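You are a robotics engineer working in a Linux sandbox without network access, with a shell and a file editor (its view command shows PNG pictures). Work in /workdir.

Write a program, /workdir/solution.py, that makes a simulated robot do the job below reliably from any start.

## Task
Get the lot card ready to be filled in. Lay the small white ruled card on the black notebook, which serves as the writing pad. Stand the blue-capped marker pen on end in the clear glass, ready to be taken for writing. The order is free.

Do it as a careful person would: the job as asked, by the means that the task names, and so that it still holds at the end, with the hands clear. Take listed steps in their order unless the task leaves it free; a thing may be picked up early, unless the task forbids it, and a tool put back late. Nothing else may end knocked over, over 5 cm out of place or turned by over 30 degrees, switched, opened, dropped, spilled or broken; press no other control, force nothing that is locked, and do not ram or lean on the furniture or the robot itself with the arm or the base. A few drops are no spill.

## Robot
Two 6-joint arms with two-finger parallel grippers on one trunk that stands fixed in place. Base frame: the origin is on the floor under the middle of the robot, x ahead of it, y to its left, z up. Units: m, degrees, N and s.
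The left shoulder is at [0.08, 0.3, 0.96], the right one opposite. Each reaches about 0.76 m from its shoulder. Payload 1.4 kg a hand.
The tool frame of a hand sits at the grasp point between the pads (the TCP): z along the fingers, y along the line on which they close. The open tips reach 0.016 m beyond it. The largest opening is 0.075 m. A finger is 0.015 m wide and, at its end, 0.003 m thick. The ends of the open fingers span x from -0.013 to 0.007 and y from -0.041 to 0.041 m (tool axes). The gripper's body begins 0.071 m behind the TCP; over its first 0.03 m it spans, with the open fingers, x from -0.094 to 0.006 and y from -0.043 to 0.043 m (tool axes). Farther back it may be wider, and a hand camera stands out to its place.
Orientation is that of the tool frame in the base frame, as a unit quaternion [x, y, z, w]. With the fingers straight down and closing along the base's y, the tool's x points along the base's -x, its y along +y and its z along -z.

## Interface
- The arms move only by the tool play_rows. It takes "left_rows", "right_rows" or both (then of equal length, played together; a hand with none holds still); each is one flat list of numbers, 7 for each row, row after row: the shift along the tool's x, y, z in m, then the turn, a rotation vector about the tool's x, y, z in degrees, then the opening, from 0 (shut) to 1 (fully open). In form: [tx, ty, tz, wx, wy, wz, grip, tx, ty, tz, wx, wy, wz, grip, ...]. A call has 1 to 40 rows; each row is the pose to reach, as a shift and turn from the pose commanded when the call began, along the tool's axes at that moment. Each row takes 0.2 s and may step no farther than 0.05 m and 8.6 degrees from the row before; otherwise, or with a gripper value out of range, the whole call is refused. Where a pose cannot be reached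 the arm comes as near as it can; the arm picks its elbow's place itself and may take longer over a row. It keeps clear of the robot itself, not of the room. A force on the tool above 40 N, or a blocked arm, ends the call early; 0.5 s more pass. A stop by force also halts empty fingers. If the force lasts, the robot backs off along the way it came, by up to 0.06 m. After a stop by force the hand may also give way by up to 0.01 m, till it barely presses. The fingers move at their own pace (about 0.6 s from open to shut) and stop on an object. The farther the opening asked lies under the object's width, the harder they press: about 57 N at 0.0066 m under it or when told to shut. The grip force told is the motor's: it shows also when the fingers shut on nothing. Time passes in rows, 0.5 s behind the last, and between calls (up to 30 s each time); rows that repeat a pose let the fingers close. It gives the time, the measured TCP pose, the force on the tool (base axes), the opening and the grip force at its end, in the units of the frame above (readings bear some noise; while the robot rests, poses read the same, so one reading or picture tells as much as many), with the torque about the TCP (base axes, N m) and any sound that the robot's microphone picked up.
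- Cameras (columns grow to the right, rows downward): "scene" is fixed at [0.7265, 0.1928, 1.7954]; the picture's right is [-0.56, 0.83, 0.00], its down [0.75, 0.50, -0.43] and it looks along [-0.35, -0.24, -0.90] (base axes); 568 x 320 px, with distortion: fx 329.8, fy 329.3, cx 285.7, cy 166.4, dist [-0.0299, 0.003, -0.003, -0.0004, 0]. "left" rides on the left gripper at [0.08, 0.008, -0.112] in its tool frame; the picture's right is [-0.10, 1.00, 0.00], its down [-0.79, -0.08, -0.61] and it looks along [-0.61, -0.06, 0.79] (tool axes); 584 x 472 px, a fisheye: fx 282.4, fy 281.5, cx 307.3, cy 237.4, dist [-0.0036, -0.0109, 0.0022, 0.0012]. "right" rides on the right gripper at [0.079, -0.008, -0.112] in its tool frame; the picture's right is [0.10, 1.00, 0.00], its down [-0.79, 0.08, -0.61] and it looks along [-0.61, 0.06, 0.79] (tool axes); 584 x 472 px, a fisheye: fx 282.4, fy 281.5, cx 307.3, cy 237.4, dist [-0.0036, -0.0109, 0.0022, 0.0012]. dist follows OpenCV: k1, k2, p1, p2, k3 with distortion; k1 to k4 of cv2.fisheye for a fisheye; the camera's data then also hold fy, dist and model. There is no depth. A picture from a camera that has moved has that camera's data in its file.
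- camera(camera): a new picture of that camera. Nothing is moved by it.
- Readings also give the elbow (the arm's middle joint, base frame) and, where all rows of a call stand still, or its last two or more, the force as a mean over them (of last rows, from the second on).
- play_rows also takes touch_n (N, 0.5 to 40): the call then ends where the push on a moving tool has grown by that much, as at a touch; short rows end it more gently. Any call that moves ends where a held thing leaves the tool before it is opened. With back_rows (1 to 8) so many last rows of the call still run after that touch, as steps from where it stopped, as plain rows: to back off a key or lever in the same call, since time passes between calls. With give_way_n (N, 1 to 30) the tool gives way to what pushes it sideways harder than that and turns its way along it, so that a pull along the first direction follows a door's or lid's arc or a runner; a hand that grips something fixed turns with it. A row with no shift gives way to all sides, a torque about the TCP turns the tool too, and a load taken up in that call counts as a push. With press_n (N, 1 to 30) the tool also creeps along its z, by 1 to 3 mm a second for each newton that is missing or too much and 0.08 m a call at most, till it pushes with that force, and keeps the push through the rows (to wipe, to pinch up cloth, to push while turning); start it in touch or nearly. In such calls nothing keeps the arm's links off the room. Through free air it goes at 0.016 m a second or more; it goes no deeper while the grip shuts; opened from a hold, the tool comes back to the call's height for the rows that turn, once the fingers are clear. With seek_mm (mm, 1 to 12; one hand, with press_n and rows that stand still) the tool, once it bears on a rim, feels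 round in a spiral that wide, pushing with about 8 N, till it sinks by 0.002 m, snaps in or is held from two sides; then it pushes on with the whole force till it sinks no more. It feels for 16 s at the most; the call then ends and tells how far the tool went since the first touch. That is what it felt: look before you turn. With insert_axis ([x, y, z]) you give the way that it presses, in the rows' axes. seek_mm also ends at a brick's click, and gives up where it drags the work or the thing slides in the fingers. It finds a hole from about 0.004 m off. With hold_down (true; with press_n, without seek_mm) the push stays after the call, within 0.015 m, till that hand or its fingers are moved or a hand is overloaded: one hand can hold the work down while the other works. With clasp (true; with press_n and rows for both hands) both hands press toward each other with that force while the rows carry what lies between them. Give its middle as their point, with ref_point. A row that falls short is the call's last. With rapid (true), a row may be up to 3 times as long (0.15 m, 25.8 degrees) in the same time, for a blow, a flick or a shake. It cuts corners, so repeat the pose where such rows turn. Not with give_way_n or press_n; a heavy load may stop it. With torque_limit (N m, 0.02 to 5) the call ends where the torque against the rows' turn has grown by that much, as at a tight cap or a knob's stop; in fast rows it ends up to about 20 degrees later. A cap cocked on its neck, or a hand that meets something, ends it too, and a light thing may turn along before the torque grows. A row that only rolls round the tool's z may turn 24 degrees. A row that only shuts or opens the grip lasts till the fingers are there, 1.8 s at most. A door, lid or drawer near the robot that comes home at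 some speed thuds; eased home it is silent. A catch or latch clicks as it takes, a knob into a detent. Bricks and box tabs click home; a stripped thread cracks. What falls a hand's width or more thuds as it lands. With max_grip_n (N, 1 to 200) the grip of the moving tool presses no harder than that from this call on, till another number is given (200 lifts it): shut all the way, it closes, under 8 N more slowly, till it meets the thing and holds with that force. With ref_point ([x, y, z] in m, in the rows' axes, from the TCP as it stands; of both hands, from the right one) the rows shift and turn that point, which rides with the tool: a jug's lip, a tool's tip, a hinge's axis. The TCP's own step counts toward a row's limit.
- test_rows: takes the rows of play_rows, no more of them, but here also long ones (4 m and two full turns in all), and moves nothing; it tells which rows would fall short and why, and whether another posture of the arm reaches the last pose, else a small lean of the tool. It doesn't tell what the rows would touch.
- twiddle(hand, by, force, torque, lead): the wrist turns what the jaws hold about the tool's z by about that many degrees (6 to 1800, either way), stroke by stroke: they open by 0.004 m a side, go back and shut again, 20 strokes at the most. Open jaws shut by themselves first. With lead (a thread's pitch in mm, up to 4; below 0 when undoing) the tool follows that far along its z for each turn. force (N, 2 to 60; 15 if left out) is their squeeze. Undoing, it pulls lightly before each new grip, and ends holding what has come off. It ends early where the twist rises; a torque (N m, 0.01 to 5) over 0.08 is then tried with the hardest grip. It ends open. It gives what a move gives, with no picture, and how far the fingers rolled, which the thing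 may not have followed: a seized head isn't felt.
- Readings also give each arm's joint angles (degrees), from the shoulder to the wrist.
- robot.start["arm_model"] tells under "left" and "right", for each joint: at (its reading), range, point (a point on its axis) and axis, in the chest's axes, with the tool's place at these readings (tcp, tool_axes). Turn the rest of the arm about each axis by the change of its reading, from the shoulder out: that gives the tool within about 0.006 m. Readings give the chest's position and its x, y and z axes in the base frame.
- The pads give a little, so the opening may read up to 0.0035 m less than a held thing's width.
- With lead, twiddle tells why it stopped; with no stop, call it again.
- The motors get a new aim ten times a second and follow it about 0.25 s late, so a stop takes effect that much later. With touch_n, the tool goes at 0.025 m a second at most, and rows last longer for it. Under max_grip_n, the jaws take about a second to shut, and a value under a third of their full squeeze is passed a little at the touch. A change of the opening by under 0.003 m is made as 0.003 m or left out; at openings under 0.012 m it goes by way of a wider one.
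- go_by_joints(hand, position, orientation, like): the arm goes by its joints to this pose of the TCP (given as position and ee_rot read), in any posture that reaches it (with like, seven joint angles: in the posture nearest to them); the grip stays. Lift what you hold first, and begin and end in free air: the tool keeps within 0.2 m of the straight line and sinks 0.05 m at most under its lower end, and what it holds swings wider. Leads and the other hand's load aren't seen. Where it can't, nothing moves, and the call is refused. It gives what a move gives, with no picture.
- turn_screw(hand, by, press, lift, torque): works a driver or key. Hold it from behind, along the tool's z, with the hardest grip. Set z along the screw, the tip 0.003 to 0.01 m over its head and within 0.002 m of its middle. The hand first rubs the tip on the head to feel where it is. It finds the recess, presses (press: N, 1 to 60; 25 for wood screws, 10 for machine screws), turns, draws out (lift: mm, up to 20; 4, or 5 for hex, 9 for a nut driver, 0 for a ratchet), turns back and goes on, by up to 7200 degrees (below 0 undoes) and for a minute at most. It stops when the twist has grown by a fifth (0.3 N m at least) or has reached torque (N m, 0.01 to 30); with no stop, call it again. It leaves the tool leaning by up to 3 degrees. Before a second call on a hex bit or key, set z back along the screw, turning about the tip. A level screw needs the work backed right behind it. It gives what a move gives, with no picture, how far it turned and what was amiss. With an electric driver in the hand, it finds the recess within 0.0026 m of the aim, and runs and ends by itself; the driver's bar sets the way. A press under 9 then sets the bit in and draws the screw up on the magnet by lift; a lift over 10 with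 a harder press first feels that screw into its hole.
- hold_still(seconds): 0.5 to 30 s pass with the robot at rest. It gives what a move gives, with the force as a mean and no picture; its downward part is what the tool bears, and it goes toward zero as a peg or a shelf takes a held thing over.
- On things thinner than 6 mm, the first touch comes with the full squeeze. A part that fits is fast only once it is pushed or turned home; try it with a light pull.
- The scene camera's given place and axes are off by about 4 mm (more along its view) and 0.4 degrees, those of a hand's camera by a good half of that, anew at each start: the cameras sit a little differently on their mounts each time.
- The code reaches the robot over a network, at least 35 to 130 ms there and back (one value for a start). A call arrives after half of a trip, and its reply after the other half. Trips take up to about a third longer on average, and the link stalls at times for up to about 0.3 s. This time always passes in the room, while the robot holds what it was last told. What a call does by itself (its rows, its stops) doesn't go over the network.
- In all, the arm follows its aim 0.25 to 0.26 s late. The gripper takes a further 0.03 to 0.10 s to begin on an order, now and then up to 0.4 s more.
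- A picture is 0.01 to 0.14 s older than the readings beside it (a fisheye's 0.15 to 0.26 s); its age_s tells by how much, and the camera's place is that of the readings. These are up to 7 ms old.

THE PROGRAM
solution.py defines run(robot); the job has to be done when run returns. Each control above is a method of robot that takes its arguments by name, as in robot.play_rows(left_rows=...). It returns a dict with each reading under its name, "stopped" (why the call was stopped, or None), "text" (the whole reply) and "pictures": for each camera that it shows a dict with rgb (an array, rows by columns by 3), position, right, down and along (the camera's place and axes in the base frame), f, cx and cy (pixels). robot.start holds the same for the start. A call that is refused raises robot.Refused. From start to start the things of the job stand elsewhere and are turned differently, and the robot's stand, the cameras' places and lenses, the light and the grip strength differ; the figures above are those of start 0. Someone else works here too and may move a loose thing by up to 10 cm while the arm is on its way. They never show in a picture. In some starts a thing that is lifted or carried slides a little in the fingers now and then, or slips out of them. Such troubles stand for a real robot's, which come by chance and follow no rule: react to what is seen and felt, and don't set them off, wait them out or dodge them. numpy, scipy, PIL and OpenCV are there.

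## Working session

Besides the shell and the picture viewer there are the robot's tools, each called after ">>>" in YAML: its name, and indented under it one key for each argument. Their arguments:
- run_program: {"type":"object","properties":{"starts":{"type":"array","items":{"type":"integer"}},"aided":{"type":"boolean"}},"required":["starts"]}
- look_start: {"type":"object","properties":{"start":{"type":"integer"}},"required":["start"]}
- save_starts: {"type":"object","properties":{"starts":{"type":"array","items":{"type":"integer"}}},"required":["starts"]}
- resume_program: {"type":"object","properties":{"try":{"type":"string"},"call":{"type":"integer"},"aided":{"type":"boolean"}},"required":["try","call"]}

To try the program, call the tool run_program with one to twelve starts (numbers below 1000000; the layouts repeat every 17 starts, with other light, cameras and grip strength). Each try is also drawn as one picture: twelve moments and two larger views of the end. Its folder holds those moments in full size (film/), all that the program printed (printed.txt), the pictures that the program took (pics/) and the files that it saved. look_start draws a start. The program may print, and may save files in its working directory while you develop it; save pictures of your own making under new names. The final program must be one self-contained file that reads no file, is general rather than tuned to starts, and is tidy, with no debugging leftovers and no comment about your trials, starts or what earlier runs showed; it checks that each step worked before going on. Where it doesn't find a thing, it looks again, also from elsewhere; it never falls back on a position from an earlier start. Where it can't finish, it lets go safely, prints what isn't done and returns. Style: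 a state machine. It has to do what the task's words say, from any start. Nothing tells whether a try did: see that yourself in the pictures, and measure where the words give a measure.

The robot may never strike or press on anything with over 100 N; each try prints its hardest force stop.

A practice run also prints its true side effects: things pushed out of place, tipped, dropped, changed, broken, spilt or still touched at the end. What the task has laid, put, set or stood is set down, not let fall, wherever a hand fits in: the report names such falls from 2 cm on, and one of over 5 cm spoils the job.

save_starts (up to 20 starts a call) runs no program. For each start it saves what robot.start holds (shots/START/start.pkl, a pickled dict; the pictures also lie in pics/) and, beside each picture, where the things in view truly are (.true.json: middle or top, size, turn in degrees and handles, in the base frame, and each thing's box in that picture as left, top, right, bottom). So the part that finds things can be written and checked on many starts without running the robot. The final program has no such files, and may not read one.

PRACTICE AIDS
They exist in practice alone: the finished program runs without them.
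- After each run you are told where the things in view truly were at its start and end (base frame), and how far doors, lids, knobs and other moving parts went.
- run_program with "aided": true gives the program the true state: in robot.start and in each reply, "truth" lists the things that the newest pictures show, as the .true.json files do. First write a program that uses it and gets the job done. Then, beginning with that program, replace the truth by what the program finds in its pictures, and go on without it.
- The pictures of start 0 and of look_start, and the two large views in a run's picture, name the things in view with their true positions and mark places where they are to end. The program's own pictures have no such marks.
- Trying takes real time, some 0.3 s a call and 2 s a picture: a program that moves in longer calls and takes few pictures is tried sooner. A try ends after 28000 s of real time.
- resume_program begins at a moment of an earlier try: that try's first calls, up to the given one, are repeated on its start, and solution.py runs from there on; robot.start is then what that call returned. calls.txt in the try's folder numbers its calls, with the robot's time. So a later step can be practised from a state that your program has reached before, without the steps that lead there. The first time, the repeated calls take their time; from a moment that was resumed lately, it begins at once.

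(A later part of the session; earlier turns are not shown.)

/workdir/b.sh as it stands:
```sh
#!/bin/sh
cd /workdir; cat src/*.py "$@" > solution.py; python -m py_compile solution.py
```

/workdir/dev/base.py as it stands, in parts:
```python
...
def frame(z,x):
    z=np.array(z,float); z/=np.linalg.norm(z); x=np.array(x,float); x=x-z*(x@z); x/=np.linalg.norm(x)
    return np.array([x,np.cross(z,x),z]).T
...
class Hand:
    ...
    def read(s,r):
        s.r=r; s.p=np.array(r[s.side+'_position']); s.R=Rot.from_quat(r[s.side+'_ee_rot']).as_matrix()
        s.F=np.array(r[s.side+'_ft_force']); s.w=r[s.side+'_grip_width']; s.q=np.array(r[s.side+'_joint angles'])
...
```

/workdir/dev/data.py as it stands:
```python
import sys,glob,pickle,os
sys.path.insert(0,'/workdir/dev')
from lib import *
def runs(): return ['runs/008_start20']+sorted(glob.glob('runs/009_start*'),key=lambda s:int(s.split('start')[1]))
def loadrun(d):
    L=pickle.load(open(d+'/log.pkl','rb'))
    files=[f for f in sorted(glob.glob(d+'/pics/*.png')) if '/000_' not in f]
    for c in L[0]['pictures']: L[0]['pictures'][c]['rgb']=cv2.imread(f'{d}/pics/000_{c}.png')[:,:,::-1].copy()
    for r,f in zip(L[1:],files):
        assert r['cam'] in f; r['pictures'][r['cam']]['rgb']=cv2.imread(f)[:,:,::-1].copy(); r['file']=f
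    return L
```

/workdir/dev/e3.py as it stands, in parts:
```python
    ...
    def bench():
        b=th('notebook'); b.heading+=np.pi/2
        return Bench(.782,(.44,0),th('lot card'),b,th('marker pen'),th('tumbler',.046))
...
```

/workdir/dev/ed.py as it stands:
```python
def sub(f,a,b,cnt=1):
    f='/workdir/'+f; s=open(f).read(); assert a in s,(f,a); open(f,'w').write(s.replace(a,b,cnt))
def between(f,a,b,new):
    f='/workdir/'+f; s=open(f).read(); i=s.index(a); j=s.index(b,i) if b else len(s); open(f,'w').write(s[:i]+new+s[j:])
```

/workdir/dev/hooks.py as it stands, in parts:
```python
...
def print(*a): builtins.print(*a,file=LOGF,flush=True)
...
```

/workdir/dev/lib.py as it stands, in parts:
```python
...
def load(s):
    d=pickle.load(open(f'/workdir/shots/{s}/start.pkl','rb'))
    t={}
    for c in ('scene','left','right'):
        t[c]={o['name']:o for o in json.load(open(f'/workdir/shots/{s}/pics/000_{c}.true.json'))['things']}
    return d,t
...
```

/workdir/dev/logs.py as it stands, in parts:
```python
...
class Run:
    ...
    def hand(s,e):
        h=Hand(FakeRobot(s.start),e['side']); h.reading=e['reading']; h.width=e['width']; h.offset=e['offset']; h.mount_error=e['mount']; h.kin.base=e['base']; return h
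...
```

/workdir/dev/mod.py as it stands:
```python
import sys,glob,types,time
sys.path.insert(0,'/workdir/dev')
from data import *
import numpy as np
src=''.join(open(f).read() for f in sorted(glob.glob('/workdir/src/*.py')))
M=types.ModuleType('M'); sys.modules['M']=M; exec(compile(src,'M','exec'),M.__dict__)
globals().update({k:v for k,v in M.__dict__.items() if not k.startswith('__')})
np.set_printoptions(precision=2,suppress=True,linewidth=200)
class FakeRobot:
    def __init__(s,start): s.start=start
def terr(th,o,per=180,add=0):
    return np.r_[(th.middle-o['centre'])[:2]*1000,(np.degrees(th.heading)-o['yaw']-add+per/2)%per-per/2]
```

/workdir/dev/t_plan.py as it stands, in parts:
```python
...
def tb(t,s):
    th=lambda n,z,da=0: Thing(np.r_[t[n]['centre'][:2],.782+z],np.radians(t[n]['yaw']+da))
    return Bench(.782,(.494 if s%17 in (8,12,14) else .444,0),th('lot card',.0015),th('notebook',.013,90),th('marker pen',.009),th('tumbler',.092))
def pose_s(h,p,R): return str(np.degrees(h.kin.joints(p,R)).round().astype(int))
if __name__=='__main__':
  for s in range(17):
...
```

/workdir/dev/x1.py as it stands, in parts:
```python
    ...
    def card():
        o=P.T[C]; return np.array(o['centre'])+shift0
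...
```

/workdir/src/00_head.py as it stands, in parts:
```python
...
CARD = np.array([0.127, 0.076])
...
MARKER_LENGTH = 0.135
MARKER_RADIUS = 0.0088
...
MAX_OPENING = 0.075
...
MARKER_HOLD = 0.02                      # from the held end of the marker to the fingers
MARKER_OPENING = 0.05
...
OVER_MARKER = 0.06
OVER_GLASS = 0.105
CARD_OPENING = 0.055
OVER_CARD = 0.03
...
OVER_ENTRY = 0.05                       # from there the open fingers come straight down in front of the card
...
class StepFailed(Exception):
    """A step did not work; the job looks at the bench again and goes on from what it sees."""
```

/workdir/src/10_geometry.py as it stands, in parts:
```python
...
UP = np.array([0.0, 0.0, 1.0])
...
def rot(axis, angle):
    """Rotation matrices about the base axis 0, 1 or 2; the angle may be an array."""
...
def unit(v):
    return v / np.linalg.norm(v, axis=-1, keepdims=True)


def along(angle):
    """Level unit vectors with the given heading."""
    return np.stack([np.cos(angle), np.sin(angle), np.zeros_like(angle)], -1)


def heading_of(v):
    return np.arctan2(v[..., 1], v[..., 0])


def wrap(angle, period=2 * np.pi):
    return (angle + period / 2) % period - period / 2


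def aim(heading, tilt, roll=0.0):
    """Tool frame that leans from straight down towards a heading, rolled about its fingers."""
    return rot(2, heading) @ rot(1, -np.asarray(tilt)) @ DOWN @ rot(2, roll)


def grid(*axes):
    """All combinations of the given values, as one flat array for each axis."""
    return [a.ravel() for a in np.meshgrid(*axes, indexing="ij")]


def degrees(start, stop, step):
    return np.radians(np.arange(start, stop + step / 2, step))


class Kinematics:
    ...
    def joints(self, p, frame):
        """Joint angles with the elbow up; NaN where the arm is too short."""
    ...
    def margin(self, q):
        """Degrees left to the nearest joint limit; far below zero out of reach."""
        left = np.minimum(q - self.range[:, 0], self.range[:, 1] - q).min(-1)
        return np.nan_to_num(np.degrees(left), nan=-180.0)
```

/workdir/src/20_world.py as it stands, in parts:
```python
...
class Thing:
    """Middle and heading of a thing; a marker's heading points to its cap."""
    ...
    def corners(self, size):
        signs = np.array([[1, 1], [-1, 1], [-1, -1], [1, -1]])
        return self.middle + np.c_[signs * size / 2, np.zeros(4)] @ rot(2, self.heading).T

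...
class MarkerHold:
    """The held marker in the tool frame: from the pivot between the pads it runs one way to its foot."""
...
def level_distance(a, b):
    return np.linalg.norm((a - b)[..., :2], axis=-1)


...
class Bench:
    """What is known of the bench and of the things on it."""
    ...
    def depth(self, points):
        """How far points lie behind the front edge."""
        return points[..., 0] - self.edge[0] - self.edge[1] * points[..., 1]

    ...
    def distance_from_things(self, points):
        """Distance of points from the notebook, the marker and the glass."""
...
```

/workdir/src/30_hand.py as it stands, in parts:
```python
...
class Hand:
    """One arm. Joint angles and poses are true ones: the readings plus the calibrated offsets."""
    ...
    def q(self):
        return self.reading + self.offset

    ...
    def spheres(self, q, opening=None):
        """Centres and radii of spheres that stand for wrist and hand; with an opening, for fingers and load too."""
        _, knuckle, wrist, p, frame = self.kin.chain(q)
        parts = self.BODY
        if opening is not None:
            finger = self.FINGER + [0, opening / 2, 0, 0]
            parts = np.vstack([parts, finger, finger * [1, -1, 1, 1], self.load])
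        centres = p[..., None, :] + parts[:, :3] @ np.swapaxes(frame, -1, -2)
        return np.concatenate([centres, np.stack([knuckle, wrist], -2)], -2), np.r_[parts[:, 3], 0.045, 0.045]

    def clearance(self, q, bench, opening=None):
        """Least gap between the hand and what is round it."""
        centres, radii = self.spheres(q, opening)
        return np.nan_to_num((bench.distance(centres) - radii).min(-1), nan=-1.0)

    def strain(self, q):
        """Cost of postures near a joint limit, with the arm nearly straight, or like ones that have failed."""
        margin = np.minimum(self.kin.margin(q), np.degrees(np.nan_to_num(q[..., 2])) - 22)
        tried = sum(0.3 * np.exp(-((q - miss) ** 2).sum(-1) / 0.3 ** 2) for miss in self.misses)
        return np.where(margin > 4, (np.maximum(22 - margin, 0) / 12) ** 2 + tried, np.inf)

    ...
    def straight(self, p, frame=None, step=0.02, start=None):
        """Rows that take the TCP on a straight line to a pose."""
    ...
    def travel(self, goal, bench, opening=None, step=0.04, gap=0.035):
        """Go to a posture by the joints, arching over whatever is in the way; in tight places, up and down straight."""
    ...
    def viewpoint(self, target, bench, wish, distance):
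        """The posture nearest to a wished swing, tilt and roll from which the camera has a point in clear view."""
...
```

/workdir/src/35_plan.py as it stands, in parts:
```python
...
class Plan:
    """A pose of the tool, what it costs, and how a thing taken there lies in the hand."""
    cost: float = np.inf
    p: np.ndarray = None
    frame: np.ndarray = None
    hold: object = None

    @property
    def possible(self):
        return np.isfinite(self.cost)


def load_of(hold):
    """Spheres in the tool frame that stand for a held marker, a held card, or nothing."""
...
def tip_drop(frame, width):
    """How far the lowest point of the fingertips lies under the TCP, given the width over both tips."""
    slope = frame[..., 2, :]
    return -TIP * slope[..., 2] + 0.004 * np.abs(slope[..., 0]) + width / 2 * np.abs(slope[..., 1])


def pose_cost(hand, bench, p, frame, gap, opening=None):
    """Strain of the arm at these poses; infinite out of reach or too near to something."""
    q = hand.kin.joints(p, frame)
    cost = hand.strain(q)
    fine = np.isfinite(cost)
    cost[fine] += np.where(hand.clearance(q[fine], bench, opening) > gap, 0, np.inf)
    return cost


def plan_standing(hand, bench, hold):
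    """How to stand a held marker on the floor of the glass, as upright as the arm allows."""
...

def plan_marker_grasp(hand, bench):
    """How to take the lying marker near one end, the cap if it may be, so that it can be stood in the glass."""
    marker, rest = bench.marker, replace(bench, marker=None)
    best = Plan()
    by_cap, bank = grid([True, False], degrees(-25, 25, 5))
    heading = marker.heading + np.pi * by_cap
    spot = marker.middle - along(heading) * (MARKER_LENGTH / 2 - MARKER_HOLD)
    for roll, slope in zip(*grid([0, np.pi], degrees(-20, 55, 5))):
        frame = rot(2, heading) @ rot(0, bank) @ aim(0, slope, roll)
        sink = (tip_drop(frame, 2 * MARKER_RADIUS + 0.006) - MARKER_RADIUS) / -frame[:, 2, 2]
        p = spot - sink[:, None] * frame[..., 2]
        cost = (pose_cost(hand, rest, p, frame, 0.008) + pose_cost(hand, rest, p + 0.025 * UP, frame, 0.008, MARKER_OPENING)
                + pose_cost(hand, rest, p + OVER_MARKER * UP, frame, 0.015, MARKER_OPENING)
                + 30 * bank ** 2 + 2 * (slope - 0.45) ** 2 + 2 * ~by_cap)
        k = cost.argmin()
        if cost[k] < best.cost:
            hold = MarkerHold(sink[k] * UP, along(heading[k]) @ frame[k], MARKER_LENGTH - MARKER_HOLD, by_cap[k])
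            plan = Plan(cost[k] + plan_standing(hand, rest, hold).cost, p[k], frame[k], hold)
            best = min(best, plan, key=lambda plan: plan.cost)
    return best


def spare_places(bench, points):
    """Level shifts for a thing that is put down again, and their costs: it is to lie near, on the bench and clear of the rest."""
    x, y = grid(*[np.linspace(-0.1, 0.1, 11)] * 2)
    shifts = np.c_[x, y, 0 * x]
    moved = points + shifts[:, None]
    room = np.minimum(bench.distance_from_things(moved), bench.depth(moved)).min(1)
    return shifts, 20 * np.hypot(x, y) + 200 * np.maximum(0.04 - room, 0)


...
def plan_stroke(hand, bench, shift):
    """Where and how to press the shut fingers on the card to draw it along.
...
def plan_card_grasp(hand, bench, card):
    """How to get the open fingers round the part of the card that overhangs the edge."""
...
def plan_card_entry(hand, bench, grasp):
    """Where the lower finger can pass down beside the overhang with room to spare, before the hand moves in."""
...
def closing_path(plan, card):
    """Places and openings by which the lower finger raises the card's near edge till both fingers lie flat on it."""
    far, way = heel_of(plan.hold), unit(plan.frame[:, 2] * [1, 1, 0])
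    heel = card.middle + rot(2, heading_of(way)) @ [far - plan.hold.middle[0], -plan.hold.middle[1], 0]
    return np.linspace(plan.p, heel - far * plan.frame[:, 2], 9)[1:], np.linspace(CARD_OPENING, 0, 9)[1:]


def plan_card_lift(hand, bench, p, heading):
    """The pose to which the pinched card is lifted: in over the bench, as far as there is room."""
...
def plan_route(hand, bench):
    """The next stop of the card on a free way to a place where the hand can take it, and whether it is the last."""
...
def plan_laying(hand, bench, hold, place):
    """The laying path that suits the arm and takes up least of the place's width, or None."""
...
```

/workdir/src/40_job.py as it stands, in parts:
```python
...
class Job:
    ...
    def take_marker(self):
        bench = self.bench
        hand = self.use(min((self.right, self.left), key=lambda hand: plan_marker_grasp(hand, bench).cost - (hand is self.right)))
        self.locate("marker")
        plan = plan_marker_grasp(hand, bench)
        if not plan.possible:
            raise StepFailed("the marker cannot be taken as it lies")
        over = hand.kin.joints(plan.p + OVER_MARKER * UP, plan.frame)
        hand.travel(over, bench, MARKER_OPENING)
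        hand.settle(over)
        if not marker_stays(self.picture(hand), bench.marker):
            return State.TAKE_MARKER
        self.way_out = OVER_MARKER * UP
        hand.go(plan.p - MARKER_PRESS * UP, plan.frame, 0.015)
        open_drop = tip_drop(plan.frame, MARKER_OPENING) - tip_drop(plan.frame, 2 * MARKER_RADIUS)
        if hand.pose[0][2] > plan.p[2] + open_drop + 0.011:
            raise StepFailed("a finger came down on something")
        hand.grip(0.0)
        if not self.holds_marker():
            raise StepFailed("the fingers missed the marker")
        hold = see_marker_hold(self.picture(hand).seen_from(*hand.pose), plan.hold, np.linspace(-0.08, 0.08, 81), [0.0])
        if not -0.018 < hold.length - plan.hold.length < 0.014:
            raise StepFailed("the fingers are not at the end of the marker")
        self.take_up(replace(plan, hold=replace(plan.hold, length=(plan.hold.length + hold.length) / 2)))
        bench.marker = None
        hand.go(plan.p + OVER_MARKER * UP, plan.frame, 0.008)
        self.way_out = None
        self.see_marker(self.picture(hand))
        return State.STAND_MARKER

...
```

```bash
cd /workdir/dev && cat > t_rand.py <<'EOF'
from mod import *
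from t_plan import tb
np.set_printoptions(precision=3)
def layout(rng):
    e=rng.choice([.444,.494],p=[.8,.2])
    while True:
        th=lambda x,y,z: Thing(np.array([e+rng.uniform(*x),rng.uniform(*y),.782+z]),rng.uniform(-np.pi,np.pi))
        b=Bench(.782,(e,0.),th((.04,.21),(-.09,.22),.0015),th((.065,.17),(.18,.43),.013),th((.04,.22),(-.27,.05),.009),th((.037,.22),(-.42,-.11),.092))
        pts=lambda T,S: np.vstack([np.linspace(a,c,9) for a,c in zip(T.corners(S),np.roll(T.corners(S),1,0))])
        ms=np.array([MARKER_LENGTH,.018])
        if b.distance_from_things(pts(b.card,CARD)).min()<.015: continue
        if replace(b,marker=None).distance_from_things(pts(b.marker,ms)).min()<.015: continue
        if b.depth(pts(b.card,CARD)).min()<-.005 or b.depth(pts(b.marker,ms)).min()<0: continue
        return b
def dry(b,L,Rh):
    out=[]
    hs=[(plan_marker_grasp(h,b),h) for h in (Rh,L)]; g,h=min(hs,key=lambda x:x[0].cost-(x[1] is Rh))
    for hh in (L,Rh): hh.reading=hh.PARKED.copy(); hh.load=load_of(None); hh.opening=0.05
    def trav(h,q,b,*a,**k):
        h.move=lambda *a,**k:None; h.travel(q,b,*a,**k); h.reading=q
    step='marker'
    try:
        if not g.possible: raise StepFailed('no grasp')
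        trav(Rh,Rh.viewpoint(b.glass.middle,b,(0,20,0),.24),b)
        trav(h,h.viewpoint(b.marker.middle,b,(0,20,0),.24),b)
        trav(h,h.kin.joints(g.p+OVER_MARKER*UP,g.frame),b,MARKER_OPENING); h.opening=0; h.load=load_of(g.hold); c=replace(b,marker=None)
        p=plan_standing(h,c,g.hold); shaft=-p.frame@g.hold.way; step='carry'
        trav(h,h.kin.joints(p.p+OVER_GLASS*shaft,p.frame),c,gap=.02); h.straight(p.p-.028*shaft,p.frame)
        if h is L: out.append('left')
    except StepFailed as x: out.append('!%s: %s'%(step,x))
    b=replace(b,marker=None,marker_stands=True); L.load=Rh.load=load_of(None)
    try:
        for n in range(9):
            step='slide'
            g=plan_card_grasp(L,b,b.card)
            if g.possible: break
            stop,last=plan_route(L,b); shift=(stop-b.card.middle)*[1,1,0]
            h,p=min(((h,plan_stroke(h,b,shift)) for h in (L,Rh)),key=lambda o:o[1].cost+(o[0] is Rh))
            if not p.possible: raise StepFailed('no stroke')
            if p.hold<.5: out.append('flat')
            h.reading=h.PARKED.copy(); trav(h,h.kin.joints(p.p+OVER_CARD*UP,p.frame),b,0.)
            b.card=Thing(b.card.middle+shift*min(1,.09/np.linalg.norm(shift)),b.card.heading)
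        else: raise StepFailed('endless')
        step='take'; trav(L,L.viewpoint(b.card.middle,b,(0,20,0),.24),b); en=plan_card_entry(L,b,g); trav(L,L.kin.joints(en+OVER_ENTRY*UP,g.frame),b,CARD_OPENING)
        pl,_=closing_path(g,b.card); L.load=load_of(g.hold); L.opening=0; b.card=None
        L.reading=L.kin.joints(pl[-1],g.frame); pf=plan_card_lift(L,b,pl[-1],heading_of(g.frame[:,2])); L.reading=L.straight(*pf)[-1]
        step='lay'; path=plan_laying(L,b,g.hold,b.book)
        if path is None: raise StepFailed('no laying')
        trav(L,L.kin.joints(path[0][0]+.02*UP,path[1][0]),b,gap=.015); L.reading=L.kin.joints(path[0][-1],path[1][-1]); L.load=load_of(None); L.opening=.03
        w=.04*(UP-unit(path[1][-1,:,2]*[1,1,0])); L.reading=L.straight(path[0][-1]+w*[.3,.3,1],path[1][-1])[-1]; step='park'; trav(L,L.PARKED,b)
    except StepFailed as x: out.append('!%s: %s'%(step,x))
    return out
if __name__=='__main__':
  d,t=load(0); rob=FakeRobot(d)
  for k in range(int(sys.argv[1]),int(sys.argv[2])):
    b=layout(np.random.default_rng(k)); o=dry(b,Hand(rob,'left'),Hand(rob,'right'))
    if any(x[0]=='!' for x in o): print(k,o,'e',b.edge[0],*['%s%s %.0f'%(n[0],getattr(b,n).middle[:2],np.degrees(getattr(b,n).heading)) for n in ('card','book','marker','glass')],flush=True)
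EOF
(OMP_NUM_THREADS=1 timeout 550 python t_rand.py 0 150 > /tmp/r1.txt 2>&1 &  OMP_NUM_THREADS=1 timeout 550 python t_rand.py 150 300 > /tmp/r2.txt 2>&1; wait); cat /tmp/r1.txt /tmp/r2.txt | cut -c1-200
```

```text
10 ['!marker: no grasp'] e 0.494 c[0.662 0.166] 156 b[0.574 0.366] -130 m[ 0.697 -0.198] 127 g[ 0.587 -0.119] 6
39 ['!marker: no grasp'] e 0.444 c[0.524 0.068] 105 b[0.596 0.361] 78 m[ 0.644 -0.257] -119 g[ 0.546 -0.279] -1
41 ['!marker: no grasp'] e 0.494 c[ 0.671 -0.076] 140 b[0.563 0.336] 19 m[0.551 0.042] 52 g[ 0.705 -0.204] 57
53 ['!marker: no grasp'] e 0.444 c[ 0.591 -0.034] 101 b[0.603 0.356] -151 m[ 0.629 -0.15 ] -151 g[ 0.485 -0.207] 140
64 ['!marker: no grasp'] e 0.494 c[0.613 0.143] 125 b[0.6   0.425] -154 m[ 0.678 -0.228] -173 g[ 0.701 -0.315] -90
73 ['!carry: right hand: no clear way'] e 0.444 c[0.53  0.177] 6 b[0.524 0.379] 144 m[ 0.523 -0.217] -128 g[ 0.543 -0.304] -91
88 ['!marker: no grasp'] e 0.444 c[ 0.626 -0.   ] -153 b[0.57  0.212] -2 m[ 0.661 -0.163] 56 g[ 0.542 -0.278] -131
91 ['!marker: no grasp'] e 0.444 c[0.639 0.164] -75 b[0.597 0.406] -78 m[ 0.645 -0.143] 27 g[ 0.516 -0.161] 139
93 ['!marker: no grasp'] e 0.494 c[ 0.638 -0.037] -151 b[0.633 0.345] -8 m[ 0.699 -0.223] -84 g[ 0.589 -0.189] 77
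102 ['!marker: no grasp'] e 0.444 c[ 0.581 -0.051] -139 b[0.564 0.304] 14 m[0.66  0.043] -74 g[ 0.495 -0.33 ] 113
104 ['!marker: no grasp'] e 0.494 c[ 0.563 -0.021] 121 b[0.567 0.427] -2 m[0.652 0.024] 114 g[ 0.619 -0.391] 27
106 ['!marker: no grasp'] e 0.494 c[0.644 0.08 ] 177 b[0.651 0.321] -163 m[ 0.681 -0.072] 126 g[ 0.661 -0.359] 34
125 ['!marker: no grasp'] e 0.494 c[ 0.668 -0.004] -160 b[0.587 0.18 ] 58 m[ 0.671 -0.189] -149 g[ 0.536 -0.282] -29
137 ['!marker: no grasp'] e 0.494 c[0.581 0.042] 45 b[0.608 0.299] 25 m[ 0.596 -0.248] -3 g[ 0.683 -0.172] 104
140 ['!marker: no grasp'] e 0.444 c[0.544 0.008] 87 b[0.587 0.252] -85 m[0.656 0.044] 133 g[ 0.606 -0.222] 17
151 ['!marker: no grasp'] e 0.444 c[0.545 0.13 ] 68 b[0.559 0.3  ] -178 m[ 0.647 -0.131] -10 g[ 0.487 -0.126] 33
166 ['!marker: no grasp'] e 0.444 c[0.536 0.078] -163 b[0.592 0.265] 34 m[ 0.662 -0.032] 113 g[ 0.548 -0.357] -110
171 ['!marker: no grasp'] e 0.444 c[0.574 0.093] 34 b[0.569 0.294] 149 m[ 0.643 -0.217] -130 g[ 0.485 -0.329] 55
179 ['!marker: no grasp'] e 0.494 c[0.569 0.124] 30 b[0.585 0.356] -177 m[ 0.698 -0.241] 168 g[ 0.692 -0.167] 169
183 ['!marker: no grasp'] e 0.494 c[0.687 0.123] -151 b[0.64  0.366] 129 m[ 0.599 -0.158] 16 g[ 0.7   -0.313] 157
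191 ['!marker: no grasp'] e 0.494 c[ 0.669 -0.059] -36 b[0.621 0.352] -75 m[ 0.672 -0.229] 24 g[ 0.635 -0.177] 38
205 ['!marker: no grasp'] e 0.494 c[0.599 0.069] 47 b[0.647 0.296] -15 m[ 0.706 -0.047] 60 g[ 0.583 -0.224] 121
213 ['!marker: no grasp'] e 0.444 c[0.548 0.002] 177 b[0.546 0.254] 138 m[ 0.649 -0.136] 148 g[ 0.524 -0.134] 164
217 ['!marker: no grasp'] e 0.494 c[0.657 0.137] 56 b[0.595 0.406] 62 m[0.663 0.02 ] -179 g[ 0.705 -0.199] 130
228 ['!marker: no grasp'] e 0.444 c[0.561 0.065] -78 b[0.588 0.259] -36 m[ 0.657 -0.235] 173 g[ 0.587 -0.297] 27
234 ['!marker: no grasp'] e 0.494 c[0.639 0.177] 12 b[0.562 0.411] 12 m[0.671 0.03 ] -46 g[ 0.588 -0.361] 179
255 ['!marker: no grasp'] e 0.494 c[ 0.57 -0.04] -177 b[0.56  0.224] 167 m[ 0.687 -0.054] -87 g[ 0.711 -0.331] -38
276 ['!marker: no grasp'] e 0.494 c[0.663 0.011] 165 b[0.563 0.198] -7 m[ 0.656 -0.203] -74 g[ 0.551 -0.187] 16
294 ['!marker: no grasp'] e 0.444 c[ 0.554 -0.038] 128 b[0.536 0.289] -19 m[ 0.642 -0.013] -55 g[ 0.584 -0.37 ] -48
297 ['!marker: no grasp'] e 0.444 c[0.51  0.088] 169 b[0.555 0.34 ] 54 m[0.654 0.007] -52 g[ 0.613 -0.195] 74
```

```bash
cd /workdir/dev && cat > t_reach.py <<'EOF'
from mod import *
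from t_plan import tb
import re
d,t=load(0); h=Hand(FakeRobot(d),'right'); print('base',h.kin.base)
for tilt in (0,15,25,35,45,55,70):
    r=np.arange(.3,.9,.002); F=aim(0,np.radians(tilt),np.pi/2); p=h.kin.base*[1,1,0]+np.c_[r,0*r,.795+0*r]; q=h.kin.joints(p,F); q2=h.kin.joints(p+.06*UP,F)
    print(tilt,'r max strain %.3f, with lift %.3f, raw %.3f'%(r[np.isfinite(h.strain(q))].max(),r[np.isfinite(h.strain(q)+h.strain(q2))].max(),r[h.kin.margin(q)>0].max()))
for s in range(17):
    d,t=load(s); t={**t['left'],**t['right'],**t['scene']}; b=tb(t,s)
    print(s,'marker r %.3f'%level_distance(b.marker.middle,h.kin.base),b.marker.middle[:2],'glass r %.3f'%level_distance(b.glass.middle,h.kin.base),b.glass.middle[:2],'card r %.3f'%level_distance(b.card.middle,h.kin.base*[1,-1,1]),'book r %.3f'%level_distance(b.book.middle,h.kin.base*[1,-1,1]))
for f in sorted(glob.glob('/workdir/runs/*/log.txt')):
    for m in re.finditer(r'\[moved (\w+) ?\w* t=(\S+)\] \[(.*?)\] to \[(.*?)\] (\S+) (\S+) tcp dist (\d+)',open(f).read()):
        dd=np.array(m.group(3).split(),float); to=np.array(m.group(4).split(),float)
        if np.hypot(*dd[:2])>40 and abs(dd[2])<2 and (m.group(1)!='lot' or int(m.group(7))>75): print(f.split('/')[-2],m.group(1),dd[:2],to[:2],'r %.0f'%(1000*level_distance(to/1000,h.kin.base*[1,1 if m.group(1) in('marker','tumbler') else -1,1])),m.group(7))
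EOF
python t_reach.py
```

```text
base [ 0.06 -0.3   0.92]
0 r max strain 0.524, with lift 0.510, raw 0.528
15 r max strain 0.588, with lift 0.576, raw 0.592
25 r max strain 0.630, with lift 0.620, raw 0.632
35 r max strain 0.668, with lift 0.660, raw 0.670
45 r max strain 0.700, with lift 0.696, raw 0.704
55 r max strain 0.726, with lift 0.726, raw 0.730
70 r max strain 0.750, with lift 0.750, raw 0.752
0 marker r 0.485 [ 0.52 -0.13] glass r 0.422 [ 0.48 -0.27] card r 0.615 book r 0.495
1 marker r 0.474 [ 0.52 -0.19] glass r 0.603 [ 0.64 -0.14] card r 0.497 book r 0.476
2 marker r 0.509 [ 0.56 -0.2 ] glass r 0.504 [ 0.56 -0.36] card r 0.528 book r 0.499
3 marker r 0.585 [ 0.64 -0.19] glass r 0.506 [ 0.56 -0.38] card r 0.599 book r 0.510
4 marker r 0.553 [ 0.58 -0.12] glass r 0.463 [ 0.52 -0.39] card r 0.549 book r 0.490
5 marker r 0.492 [ 0.53 -0.14] glass r 0.572 [ 0.63 -0.34] card r 0.654 book r 0.488
6 marker r 0.480 [ 0.5  -0.11] glass r 0.543 [ 0.6  -0.26] card r 0.538 book r 0.511
7 marker r 0.548 [ 0.56 -0.08] glass r 0.508 [ 0.57 -0.33] card r 0.523 book r 0.473
8 marker r 0.561 [ 0.59 -0.13] glass r 0.483 [ 0.54 -0.27] card r 0.618 book r 0.537
9 marker r 0.543 [ 0.57 -0.13] glass r 0.430 [ 0.49 -0.29] card r 0.613 book r 0.480
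10 marker r 0.469 [ 0.49 -0.1 ] glass r 0.564 [ 0.62 -0.33] card r 0.606 book r 0.461
11 marker r 0.600 [0.58 0.  ] glass r 0.444 [ 0.5  -0.32] card r 0.561 book r 0.483
12 marker r 0.585 [ 0.64 -0.22] glass r 0.628 [ 0.69 -0.34] card r 0.660 book r 0.580
13 marker r 0.512 [ 0.51 -0.05] glass r 0.526 [ 0.59 -0.31] card r 0.536 book r 0.470
14 marker r 0.510 [ 0.54 -0.13] glass r 0.570 [ 0.62 -0.21] card r 0.569 book r 0.553
15 marker r 0.486 [ 0.51 -0.12] glass r 0.537 [ 0.6  -0.27] card r 0.567 book r 0.456
16 marker r 0.510 [ 0.52 -0.08] glass r 0.542 [ 0.6  -0.38] card r 0.483 book r 0.510
019_start19 marker [ 23. -97.] [ 582. -297.] r 522 77
019_start22 marker [  -9. -101.] [ 518. -246.] r 461 87
019_start25 marker [-39. -37.] [ 555. -166.] r 513 50
022_start24 marker [-53.  34.] [510. -48.] r 516 50
022_start26 tumbler [ 23. -47.] [ 513. -342.] r 455 356
022_start27 marker [ 42. -46.] [ 528. -150.] r 491 80
022_start28 marker [-53. -61.] [526. -60.] r 524 79
022_start31 marker [ 12. -96.] [ 554. -228.] r 499 84
022_start33 tumbler [-27.  43.] [ 570. -332.] r 511 416
023_start0 tumbler [ 30. -45.] [ 511. -315.] r 451 411
024_start2 marker [ 53. -52.] [ 606. -256.] r 548 86
025_start30 tumbler [-14.  94.] [ 572. -213.] r 519 446
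025_start31 tumbler [30. 50.] [ 653. -160.] r 609 329
025_start36 tumbler [58. 48.] [ 618. -317.] r 558 393
028_start37 marker [-31. -75.] [ 604. -267.] r 545 49
028_start39 notebook [26. 90.] [574. 371.] r 519 316
028_start40 marker [  9. -78.] [ 510. -188.] r 464 85
028_start42 marker [ 26. -62.] [ 620. -191.] r 571 83
028_start45 marker [-22. -93.] [557. -92.] r 539 92
028_start46 marker [ 0. 51.] [ 639. -166.] r 594 62
028_start48 tumbler [12. 51.] [ 635. -159.] r 592 145
029_start48 tumbler [32. 60.] [ 655. -150.] r 614 146
029_start51 marker [-46.  45.] [483. -86.] r 474 87
029_start52 marker [-26. -70.] [ 496. -264.] r 437 85
029_start55 tumbler [ 61. -20.] [ 576. -405.] r 527 346
029_start56 marker [-22. -46.] [ 505. -191.] r 458 49
030_start64 tumbler [11. 56.] [ 597. -251.] r 539 447
030_start68 notebook [ -5. -58.] [549. 217.] r 496 264
030_start71 tumbler [43. 36.] [ 602. -346.] r 544 398
```

```bash
cd /workdir && cp -r src /tmp/src_030 && cat > /tmp/e4.py <<'EOF'
from ed import *
between('src/35_plan.py','def plan_marker_grasp(hand, bench):','def spare_places','''def plan_marker_grasp(hand, bench):
    """How to take the lying marker near one end, the cap if it may be, so that it can be stood in the glass.

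    Where the hand cannot line up with it, the fingers come down askew and swing it round as they close."""
    marker, rest = bench.marker, replace(bench, marker=None)
    best = Plan()
    by_cap, bank, skew = grid([True, False], degrees(-25, 25, 5), degrees(-40, 40, 20))
    spot = marker.middle - along(marker.heading + np.pi * by_cap) * (MARKER_LENGTH / 2 - MARKER_HOLD)
    heading = marker.heading + np.pi * by_cap + skew
    swept = spot + (along(heading - np.outer([0, 0.5], skew))[None] * np.linspace(0.02, MARKER_LENGTH - MARKER_HOLD, 5)[:, None, None, None])
    room = np.minimum(rest.distance_from_things(swept) - MARKER_RADIUS, rest.depth(swept) + 0.02).min((0, 1))
    askew = np.abs(skew) > 0.01
    opening = np.where(askew, MAX_OPENING, MARKER_OPENING)
    for roll, slope in zip(*grid([0, np.pi], degrees(-20, 55, 5))):
        frame = rot(2, heading) @ rot(0, bank) @ aim(0, slope, roll)
        sink = (tip_drop(frame, 2 * MARKER_RADIUS + 0.006) - MARKER_RADIUS) / -frame[:, 2, 2]
        p = spot - sink[:, None] * frame[..., 2]
        cost = (pose_cost(hand, rest, p, frame, 0.008) + pose_cost(hand, rest, p + 0.025 * UP, frame, 0.008, opening)
                + pose_cost(hand, rest, p + OVER_MARKER * UP, frame, 0.015, opening)
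                + 30 * bank ** 2 + 2 * (slope - 0.45) ** 2 + 2 * ~by_cap + 15 * np.abs(skew) + np.where(askew & (room < 0.005), np.inf, 0))
        k = cost.argmin()
        if cost[k] < best.cost:
            hold = MarkerHold(sink[k] * UP, along(heading[k]) @ frame[k], MARKER_LENGTH - MARKER_HOLD, by_cap[k])
            plan = Plan(cost[k] + plan_standing(hand, rest, hold).cost, p[k], frame[k], hold, opening[k])
            best = min(best, plan, key=lambda plan: plan.cost)
    return best


''')
sub('src/35_plan.py','''    hold: object = None
''','''    hold: object = None
    opening: float = 0.0
''')
sub('src/35_plan.py','''    cost[fine] += np.where(hand.clearance(q[fine], bench, opening) > gap, 0, np.inf)
''','''    if np.ndim(opening):
        opening = opening[fine]
    cost[fine] += np.where(hand.clearance(q[fine], bench, opening) > gap, 0, np.inf)
''')
between('src/30_hand.py','        parts = self.BODY\n','    def clearance','''        parts, sides = self.BODY, np.zeros(len(self.BODY))
        if opening is not None:
            parts = np.vstack([parts, self.FINGER, self.FINGER * [1, -1, 1, 1], self.load])
            sides = np.r_[sides, np.repeat([0.5, -0.5], len(self.FINGER)), np.zeros(len(self.load))]
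        local = parts[:, :3] + np.multiply.outer(opening if opening is not None else 0, np.outer(sides, [0, 1, 0]))
        centres = p[..., None, :] + local @ np.swapaxes(frame, -1, -2)
        return np.concatenate([centres, np.stack([knuckle, wrist], -2)], -2), np.r_[parts[:, 3], 0.045, 0.045]

''')
EOF
PYTHONPATH=dev python /tmp/e4.py && cd dev && cat > t_g.py <<'EOF'
from t_rand import *
d,t=load(0); rob=FakeRobot(d); Rh=Hand(rob,'right'); L=Hand(rob,'left')
for k in map(int,sys.argv[1:]):
    b=layout(np.random.default_rng(k)); t0=time.time(); g=plan_marker_grasp(Rh,b); dt=time.time()-t0
    s='r %.3f rg %.3f'%(level_distance(b.marker.middle,Rh.kin.base),level_distance(b.glass.middle,Rh.kin.base))
    if g.possible: w=g.frame@g.hold.way; print(k,s,'cost %.1f skew %.0f bank %.0f ang %.0f'%(g.cost,np.degrees(wrap(heading_of(w)-b.marker.heading,np.pi)),np.degrees(np.arcsin(g.frame[2,1])),np.degrees(np.arccos(g.hold.way[2]))),'%.1fs'%dt)
    else: print(k,s,'none; stand',[ '%d:%.0f'%(a,plan_standing(Rh,replace(b,marker=None),MarkerHold(np.zeros(3),rot(1,np.radians(a))@UP,.115,True)).cost) for a in (-90,-65,-50,-35,35,50,65,90)],'left',plan_marker_grasp(L,b).cost)
EOF
python t_g.py 10 39 41 53 64 88 91 93 102 104 106 125 137 140 151 166 171 179 183 191 205 213 217 228 234 255 276 294 297
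```

```text
10 r 0.645 rg 0.557 none; stand ['-90:11', '-65:1', '-50:1', '-35:2', '35:0', '50:0', '65:0', '90:0'] left inf
39 r 0.585 rg 0.486 cost 16.3 skew 20 bank -25 ang 100 0.1s
41 r 0.599 rg 0.652 cost 17.3 skew 40 bank 0 ang 60 0.1s
53 r 0.588 rg 0.435 cost 5.5 skew 20 bank 5 ang 60 0.1s
64 r 0.622 rg 0.641 none; stand ['-90:inf', '-65:inf', '-50:inf', '-35:inf', '35:4', '50:0', '65:0', '90:0'] left inf
88 r 0.617 rg 0.482 cost 15.4 skew -40 bank -15 ang 65 0.1s
91 r 0.606 rg 0.477 none; stand ['-90:11', '-65:0', '-50:0', '-35:1', '35:0', '50:0', '65:0', '90:0'] left inf
93 r 0.643 rg 0.540 cost 12.5 skew -20 bank -25 ang 50 0.1s
102 r 0.691 rg 0.436 cost 15.6 skew -40 bank -20 ang 45 0.1s
104 r 0.675 rg 0.567 cost 19.2 skew -40 bank -20 ang 45 0.0s
106 r 0.662 rg 0.604 cost 13.8 skew 20 bank -15 ang 55 0.1s
125 r 0.621 rg 0.476 cost 7.3 skew -20 bank -15 ang 60 0.1s
137 r 0.539 rg 0.636 cost 20.4 skew 40 bank -15 ang 110 0.1s
140 r 0.688 rg 0.551 cost 16.0 skew 40 bank 20 ang 45 0.0s
151 r 0.611 rg 0.461 cost 12.7 skew 40 bank 5 ang 60 0.1s
166 r 0.659 rg 0.491 cost 15.3 skew 40 bank 20 ang 45 0.1s
171 r 0.589 rg 0.426 cost 5.5 skew 20 bank -5 ang 60 0.1s
179 r 0.641 rg 0.646 none; stand ['-90:inf', '-65:inf', '-50:inf', '-35:inf', '35:5', '50:0', '65:0', '90:0'] left inf
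183 r 0.558 rg 0.640 cost 22.1 skew 40 bank -25 ang 110 0.1s
191 r 0.616 rg 0.588 none; stand ['-90:12', '-65:2', '-50:4', '-35:4', '35:1', '50:0', '65:0', '90:0'] left inf
205 r 0.693 rg 0.529 cost 13.6 skew -40 bank 0 ang 45 0.1s
213 r 0.612 rg 0.492 none; stand ['-90:11', '-65:0', '-50:0', '-35:1', '35:0', '50:0', '65:0', '90:0'] left inf
217 r 0.683 rg 0.653 cost 16.7 skew -40 bank -25 ang 60 0.1s
228 r 0.601 rg 0.527 none; stand ['-90:11', '-65:1', '-50:1', '-35:2', '35:0', '50:0', '65:0', '90:0'] left inf
234 r 0.694 rg 0.532 cost 18.5 skew 40 bank 20 ang 45 0.1s
255 r 0.673 rg 0.652 none; stand ['-90:inf', '-65:inf', '-50:inf', '-35:inf', '35:5', '50:0', '65:0', '90:0'] left inf
276 r 0.604 rg 0.504 cost 11.0 skew -20 bank 25 ang 70 0.1s
294 r 0.649 rg 0.528 cost 12.3 skew 20 bank 20 ang 45 0.1s
297 r 0.669 rg 0.563 cost 14.8 skew 20 bank 25 ang 45 0.1s
```

```bash
cd /workdir && cp /tmp/src_030/30_hand.py /tmp/src_030/35_plan.py src/ && cat > /tmp/e4.py <<'EOF'
from ed import *
between('src/35_plan.py','def plan_marker_grasp(hand, bench):','def spare_places','''def plan_marker_grasp(hand, bench):
    """How to take the lying marker near one end, the cap if it may be, so that it can be stood in the glass.

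    Where the hand cannot line up with it, the fingers come down askew and swing it round as they close."""
    marker, rest = bench.marker, replace(bench, marker=None)
    best, length = Plan(), MARKER_LENGTH - MARKER_HOLD
    by_cap, bank = grid([True, False], degrees(-25, 25, 5))
    heading = marker.heading + np.pi * by_cap
    spot = marker.middle - along(heading) * (MARKER_LENGTH / 2 - MARKER_HOLD)
    for skew in np.radians([0, -20, 20, -40, 40]):
        opening = MAX_OPENING if skew else MARKER_OPENING
        swept = spot + np.multiply.outer(np.linspace(0, length, 6), along(heading + skew * np.c_[[0.5, 1]]))
        room = np.minimum(rest.distance_from_things(swept) - MARKER_RADIUS, rest.depth(swept) + 0.02).min((0, 1))
        for roll, slope in zip(*grid([0, np.pi], degrees(-20, 55, 5))):
            frame = rot(2, heading + skew) @ rot(0, bank) @ aim(0, slope, roll)
            sink = (tip_drop(frame, 2 * MARKER_RADIUS + 0.006) - MARKER_RADIUS) / -frame[:, 2, 2]
            p = spot - sink[:, None] * frame[..., 2]
            cost = (pose_cost(hand, rest, p, frame, 0.008) + pose_cost(hand, rest, p + 0.025 * UP, frame, 0.008, opening)
                    + pose_cost(hand, rest, p + OVER_MARKER * UP, frame, 0.015, opening)
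                    + 30 * bank ** 2 + 2 * (slope - 0.45) ** 2 + 2 * ~by_cap + 20 * abs(skew))
            cost[(room < 0.005) & (skew != 0)] = np.inf
            k = cost.argmin()
            if cost[k] < best.cost:
                hold = MarkerHold(sink[k] * UP, along(heading[k] + skew) @ frame[k], length, by_cap[k])
                plan = Plan(cost[k] + plan_standing(hand, rest, hold).cost, p[k], frame[k], hold, opening)
                best = min(best, plan, key=lambda plan: plan.cost)
    return best


''')
sub('src/35_plan.py','''    hold: object = None
''','''    hold: object = None
    opening: float = 0.0
''')
sub('src/40_job.py','hand.travel(over, bench, MARKER_OPENING)','hand.travel(over, bench, plan.opening)')
sub('src/40_job.py','tip_drop(plan.frame, MARKER_OPENING)','tip_drop(plan.frame, plan.opening)')
sub('dev/t_rand.py','b,MARKER_OPENING)','b,g.opening)')
EOF
PYTHONPATH=dev python /tmp/e4.py && cd dev && python t_g.py 39 41 53 88 102 && cat > t_g2.py <<'EOF'
from t_rand import *
for s in range(17):
    d,t=load(s); t={**t['left'],**t['right'],**t['scene']}; b=tb(t,s); Rh=Hand(FakeRobot(d),'right'); g=plan_marker_grasp(Rh,b); w=g.frame@g.hold.way
    print(s,'cost %.1f skew %.0f bank %.0f ang %.0f'%(g.cost,np.degrees(wrap(heading_of(w)-b.marker.heading,np.pi)),np.degrees(np.arcsin(g.frame[2,1])),np.degrees(np.arccos(g.hold.way[2]))),g.hold.by_cap)
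EOF
python t_g2.py; cd ..; ./b.sh dev/hooks.py; sed -i 's/ + 20 \* abs(skew))/ + 20 * abs(abs(skew) - 0.7))/' solution.py; grep -c "abs(abs(skew)" solution.py
```

```text
39 r 0.585 rg 0.486 cost 18.0 skew 20 bank -25 ang 100 0.2s
41 r 0.599 rg 0.652 cost 20.7 skew 40 bank 0 ang 60 0.3s
53 r 0.588 rg 0.435 cost 7.2 skew 20 bank 5 ang 60 0.2s
88 r 0.617 rg 0.482 cost 18.9 skew -40 bank -15 ang 65 0.2s
102 r 0.691 rg 0.436 cost 19.1 skew -40 bank -20 ang 45 0.2s
0 cost 5.0 skew 0 bank -15 ang 90 False
1 cost 3.0 skew -0 bank 0 ang 50 True
2 cost 2.0 skew 0 bank 0 ang 65 False
3 cost 4.4 skew 0 bank -20 ang 70 True
4 cost 0.1 skew 0 bank 0 ang 55 True
5 cost 0.7 skew 0 bank 0 ang 65 True
6 cost 0.6 skew -0 bank 0 ang 65 True
7 cost 2.0 skew 0 bank 0 ang 65 False
8 cost 2.9 skew 0 bank -10 ang 65 False
9 cost 0.2 skew -0 bank -5 ang 65 True
10 cost 0.8 skew 0 bank 0 ang 60 True
11 cost 2.1 skew 0 bank 0 ang 55 False
12 cost 9.2 skew 0 bank 0 ang 60 True
13 cost 2.4 skew 0 bank 0 ang 60 False
14 cost 1.5 skew 0 bank -10 ang 90 True
15 cost 0.2 skew -0 bank 0 ang 65 True
16 cost 1.0 skew 0 bank 5 ang 90 True
1
```

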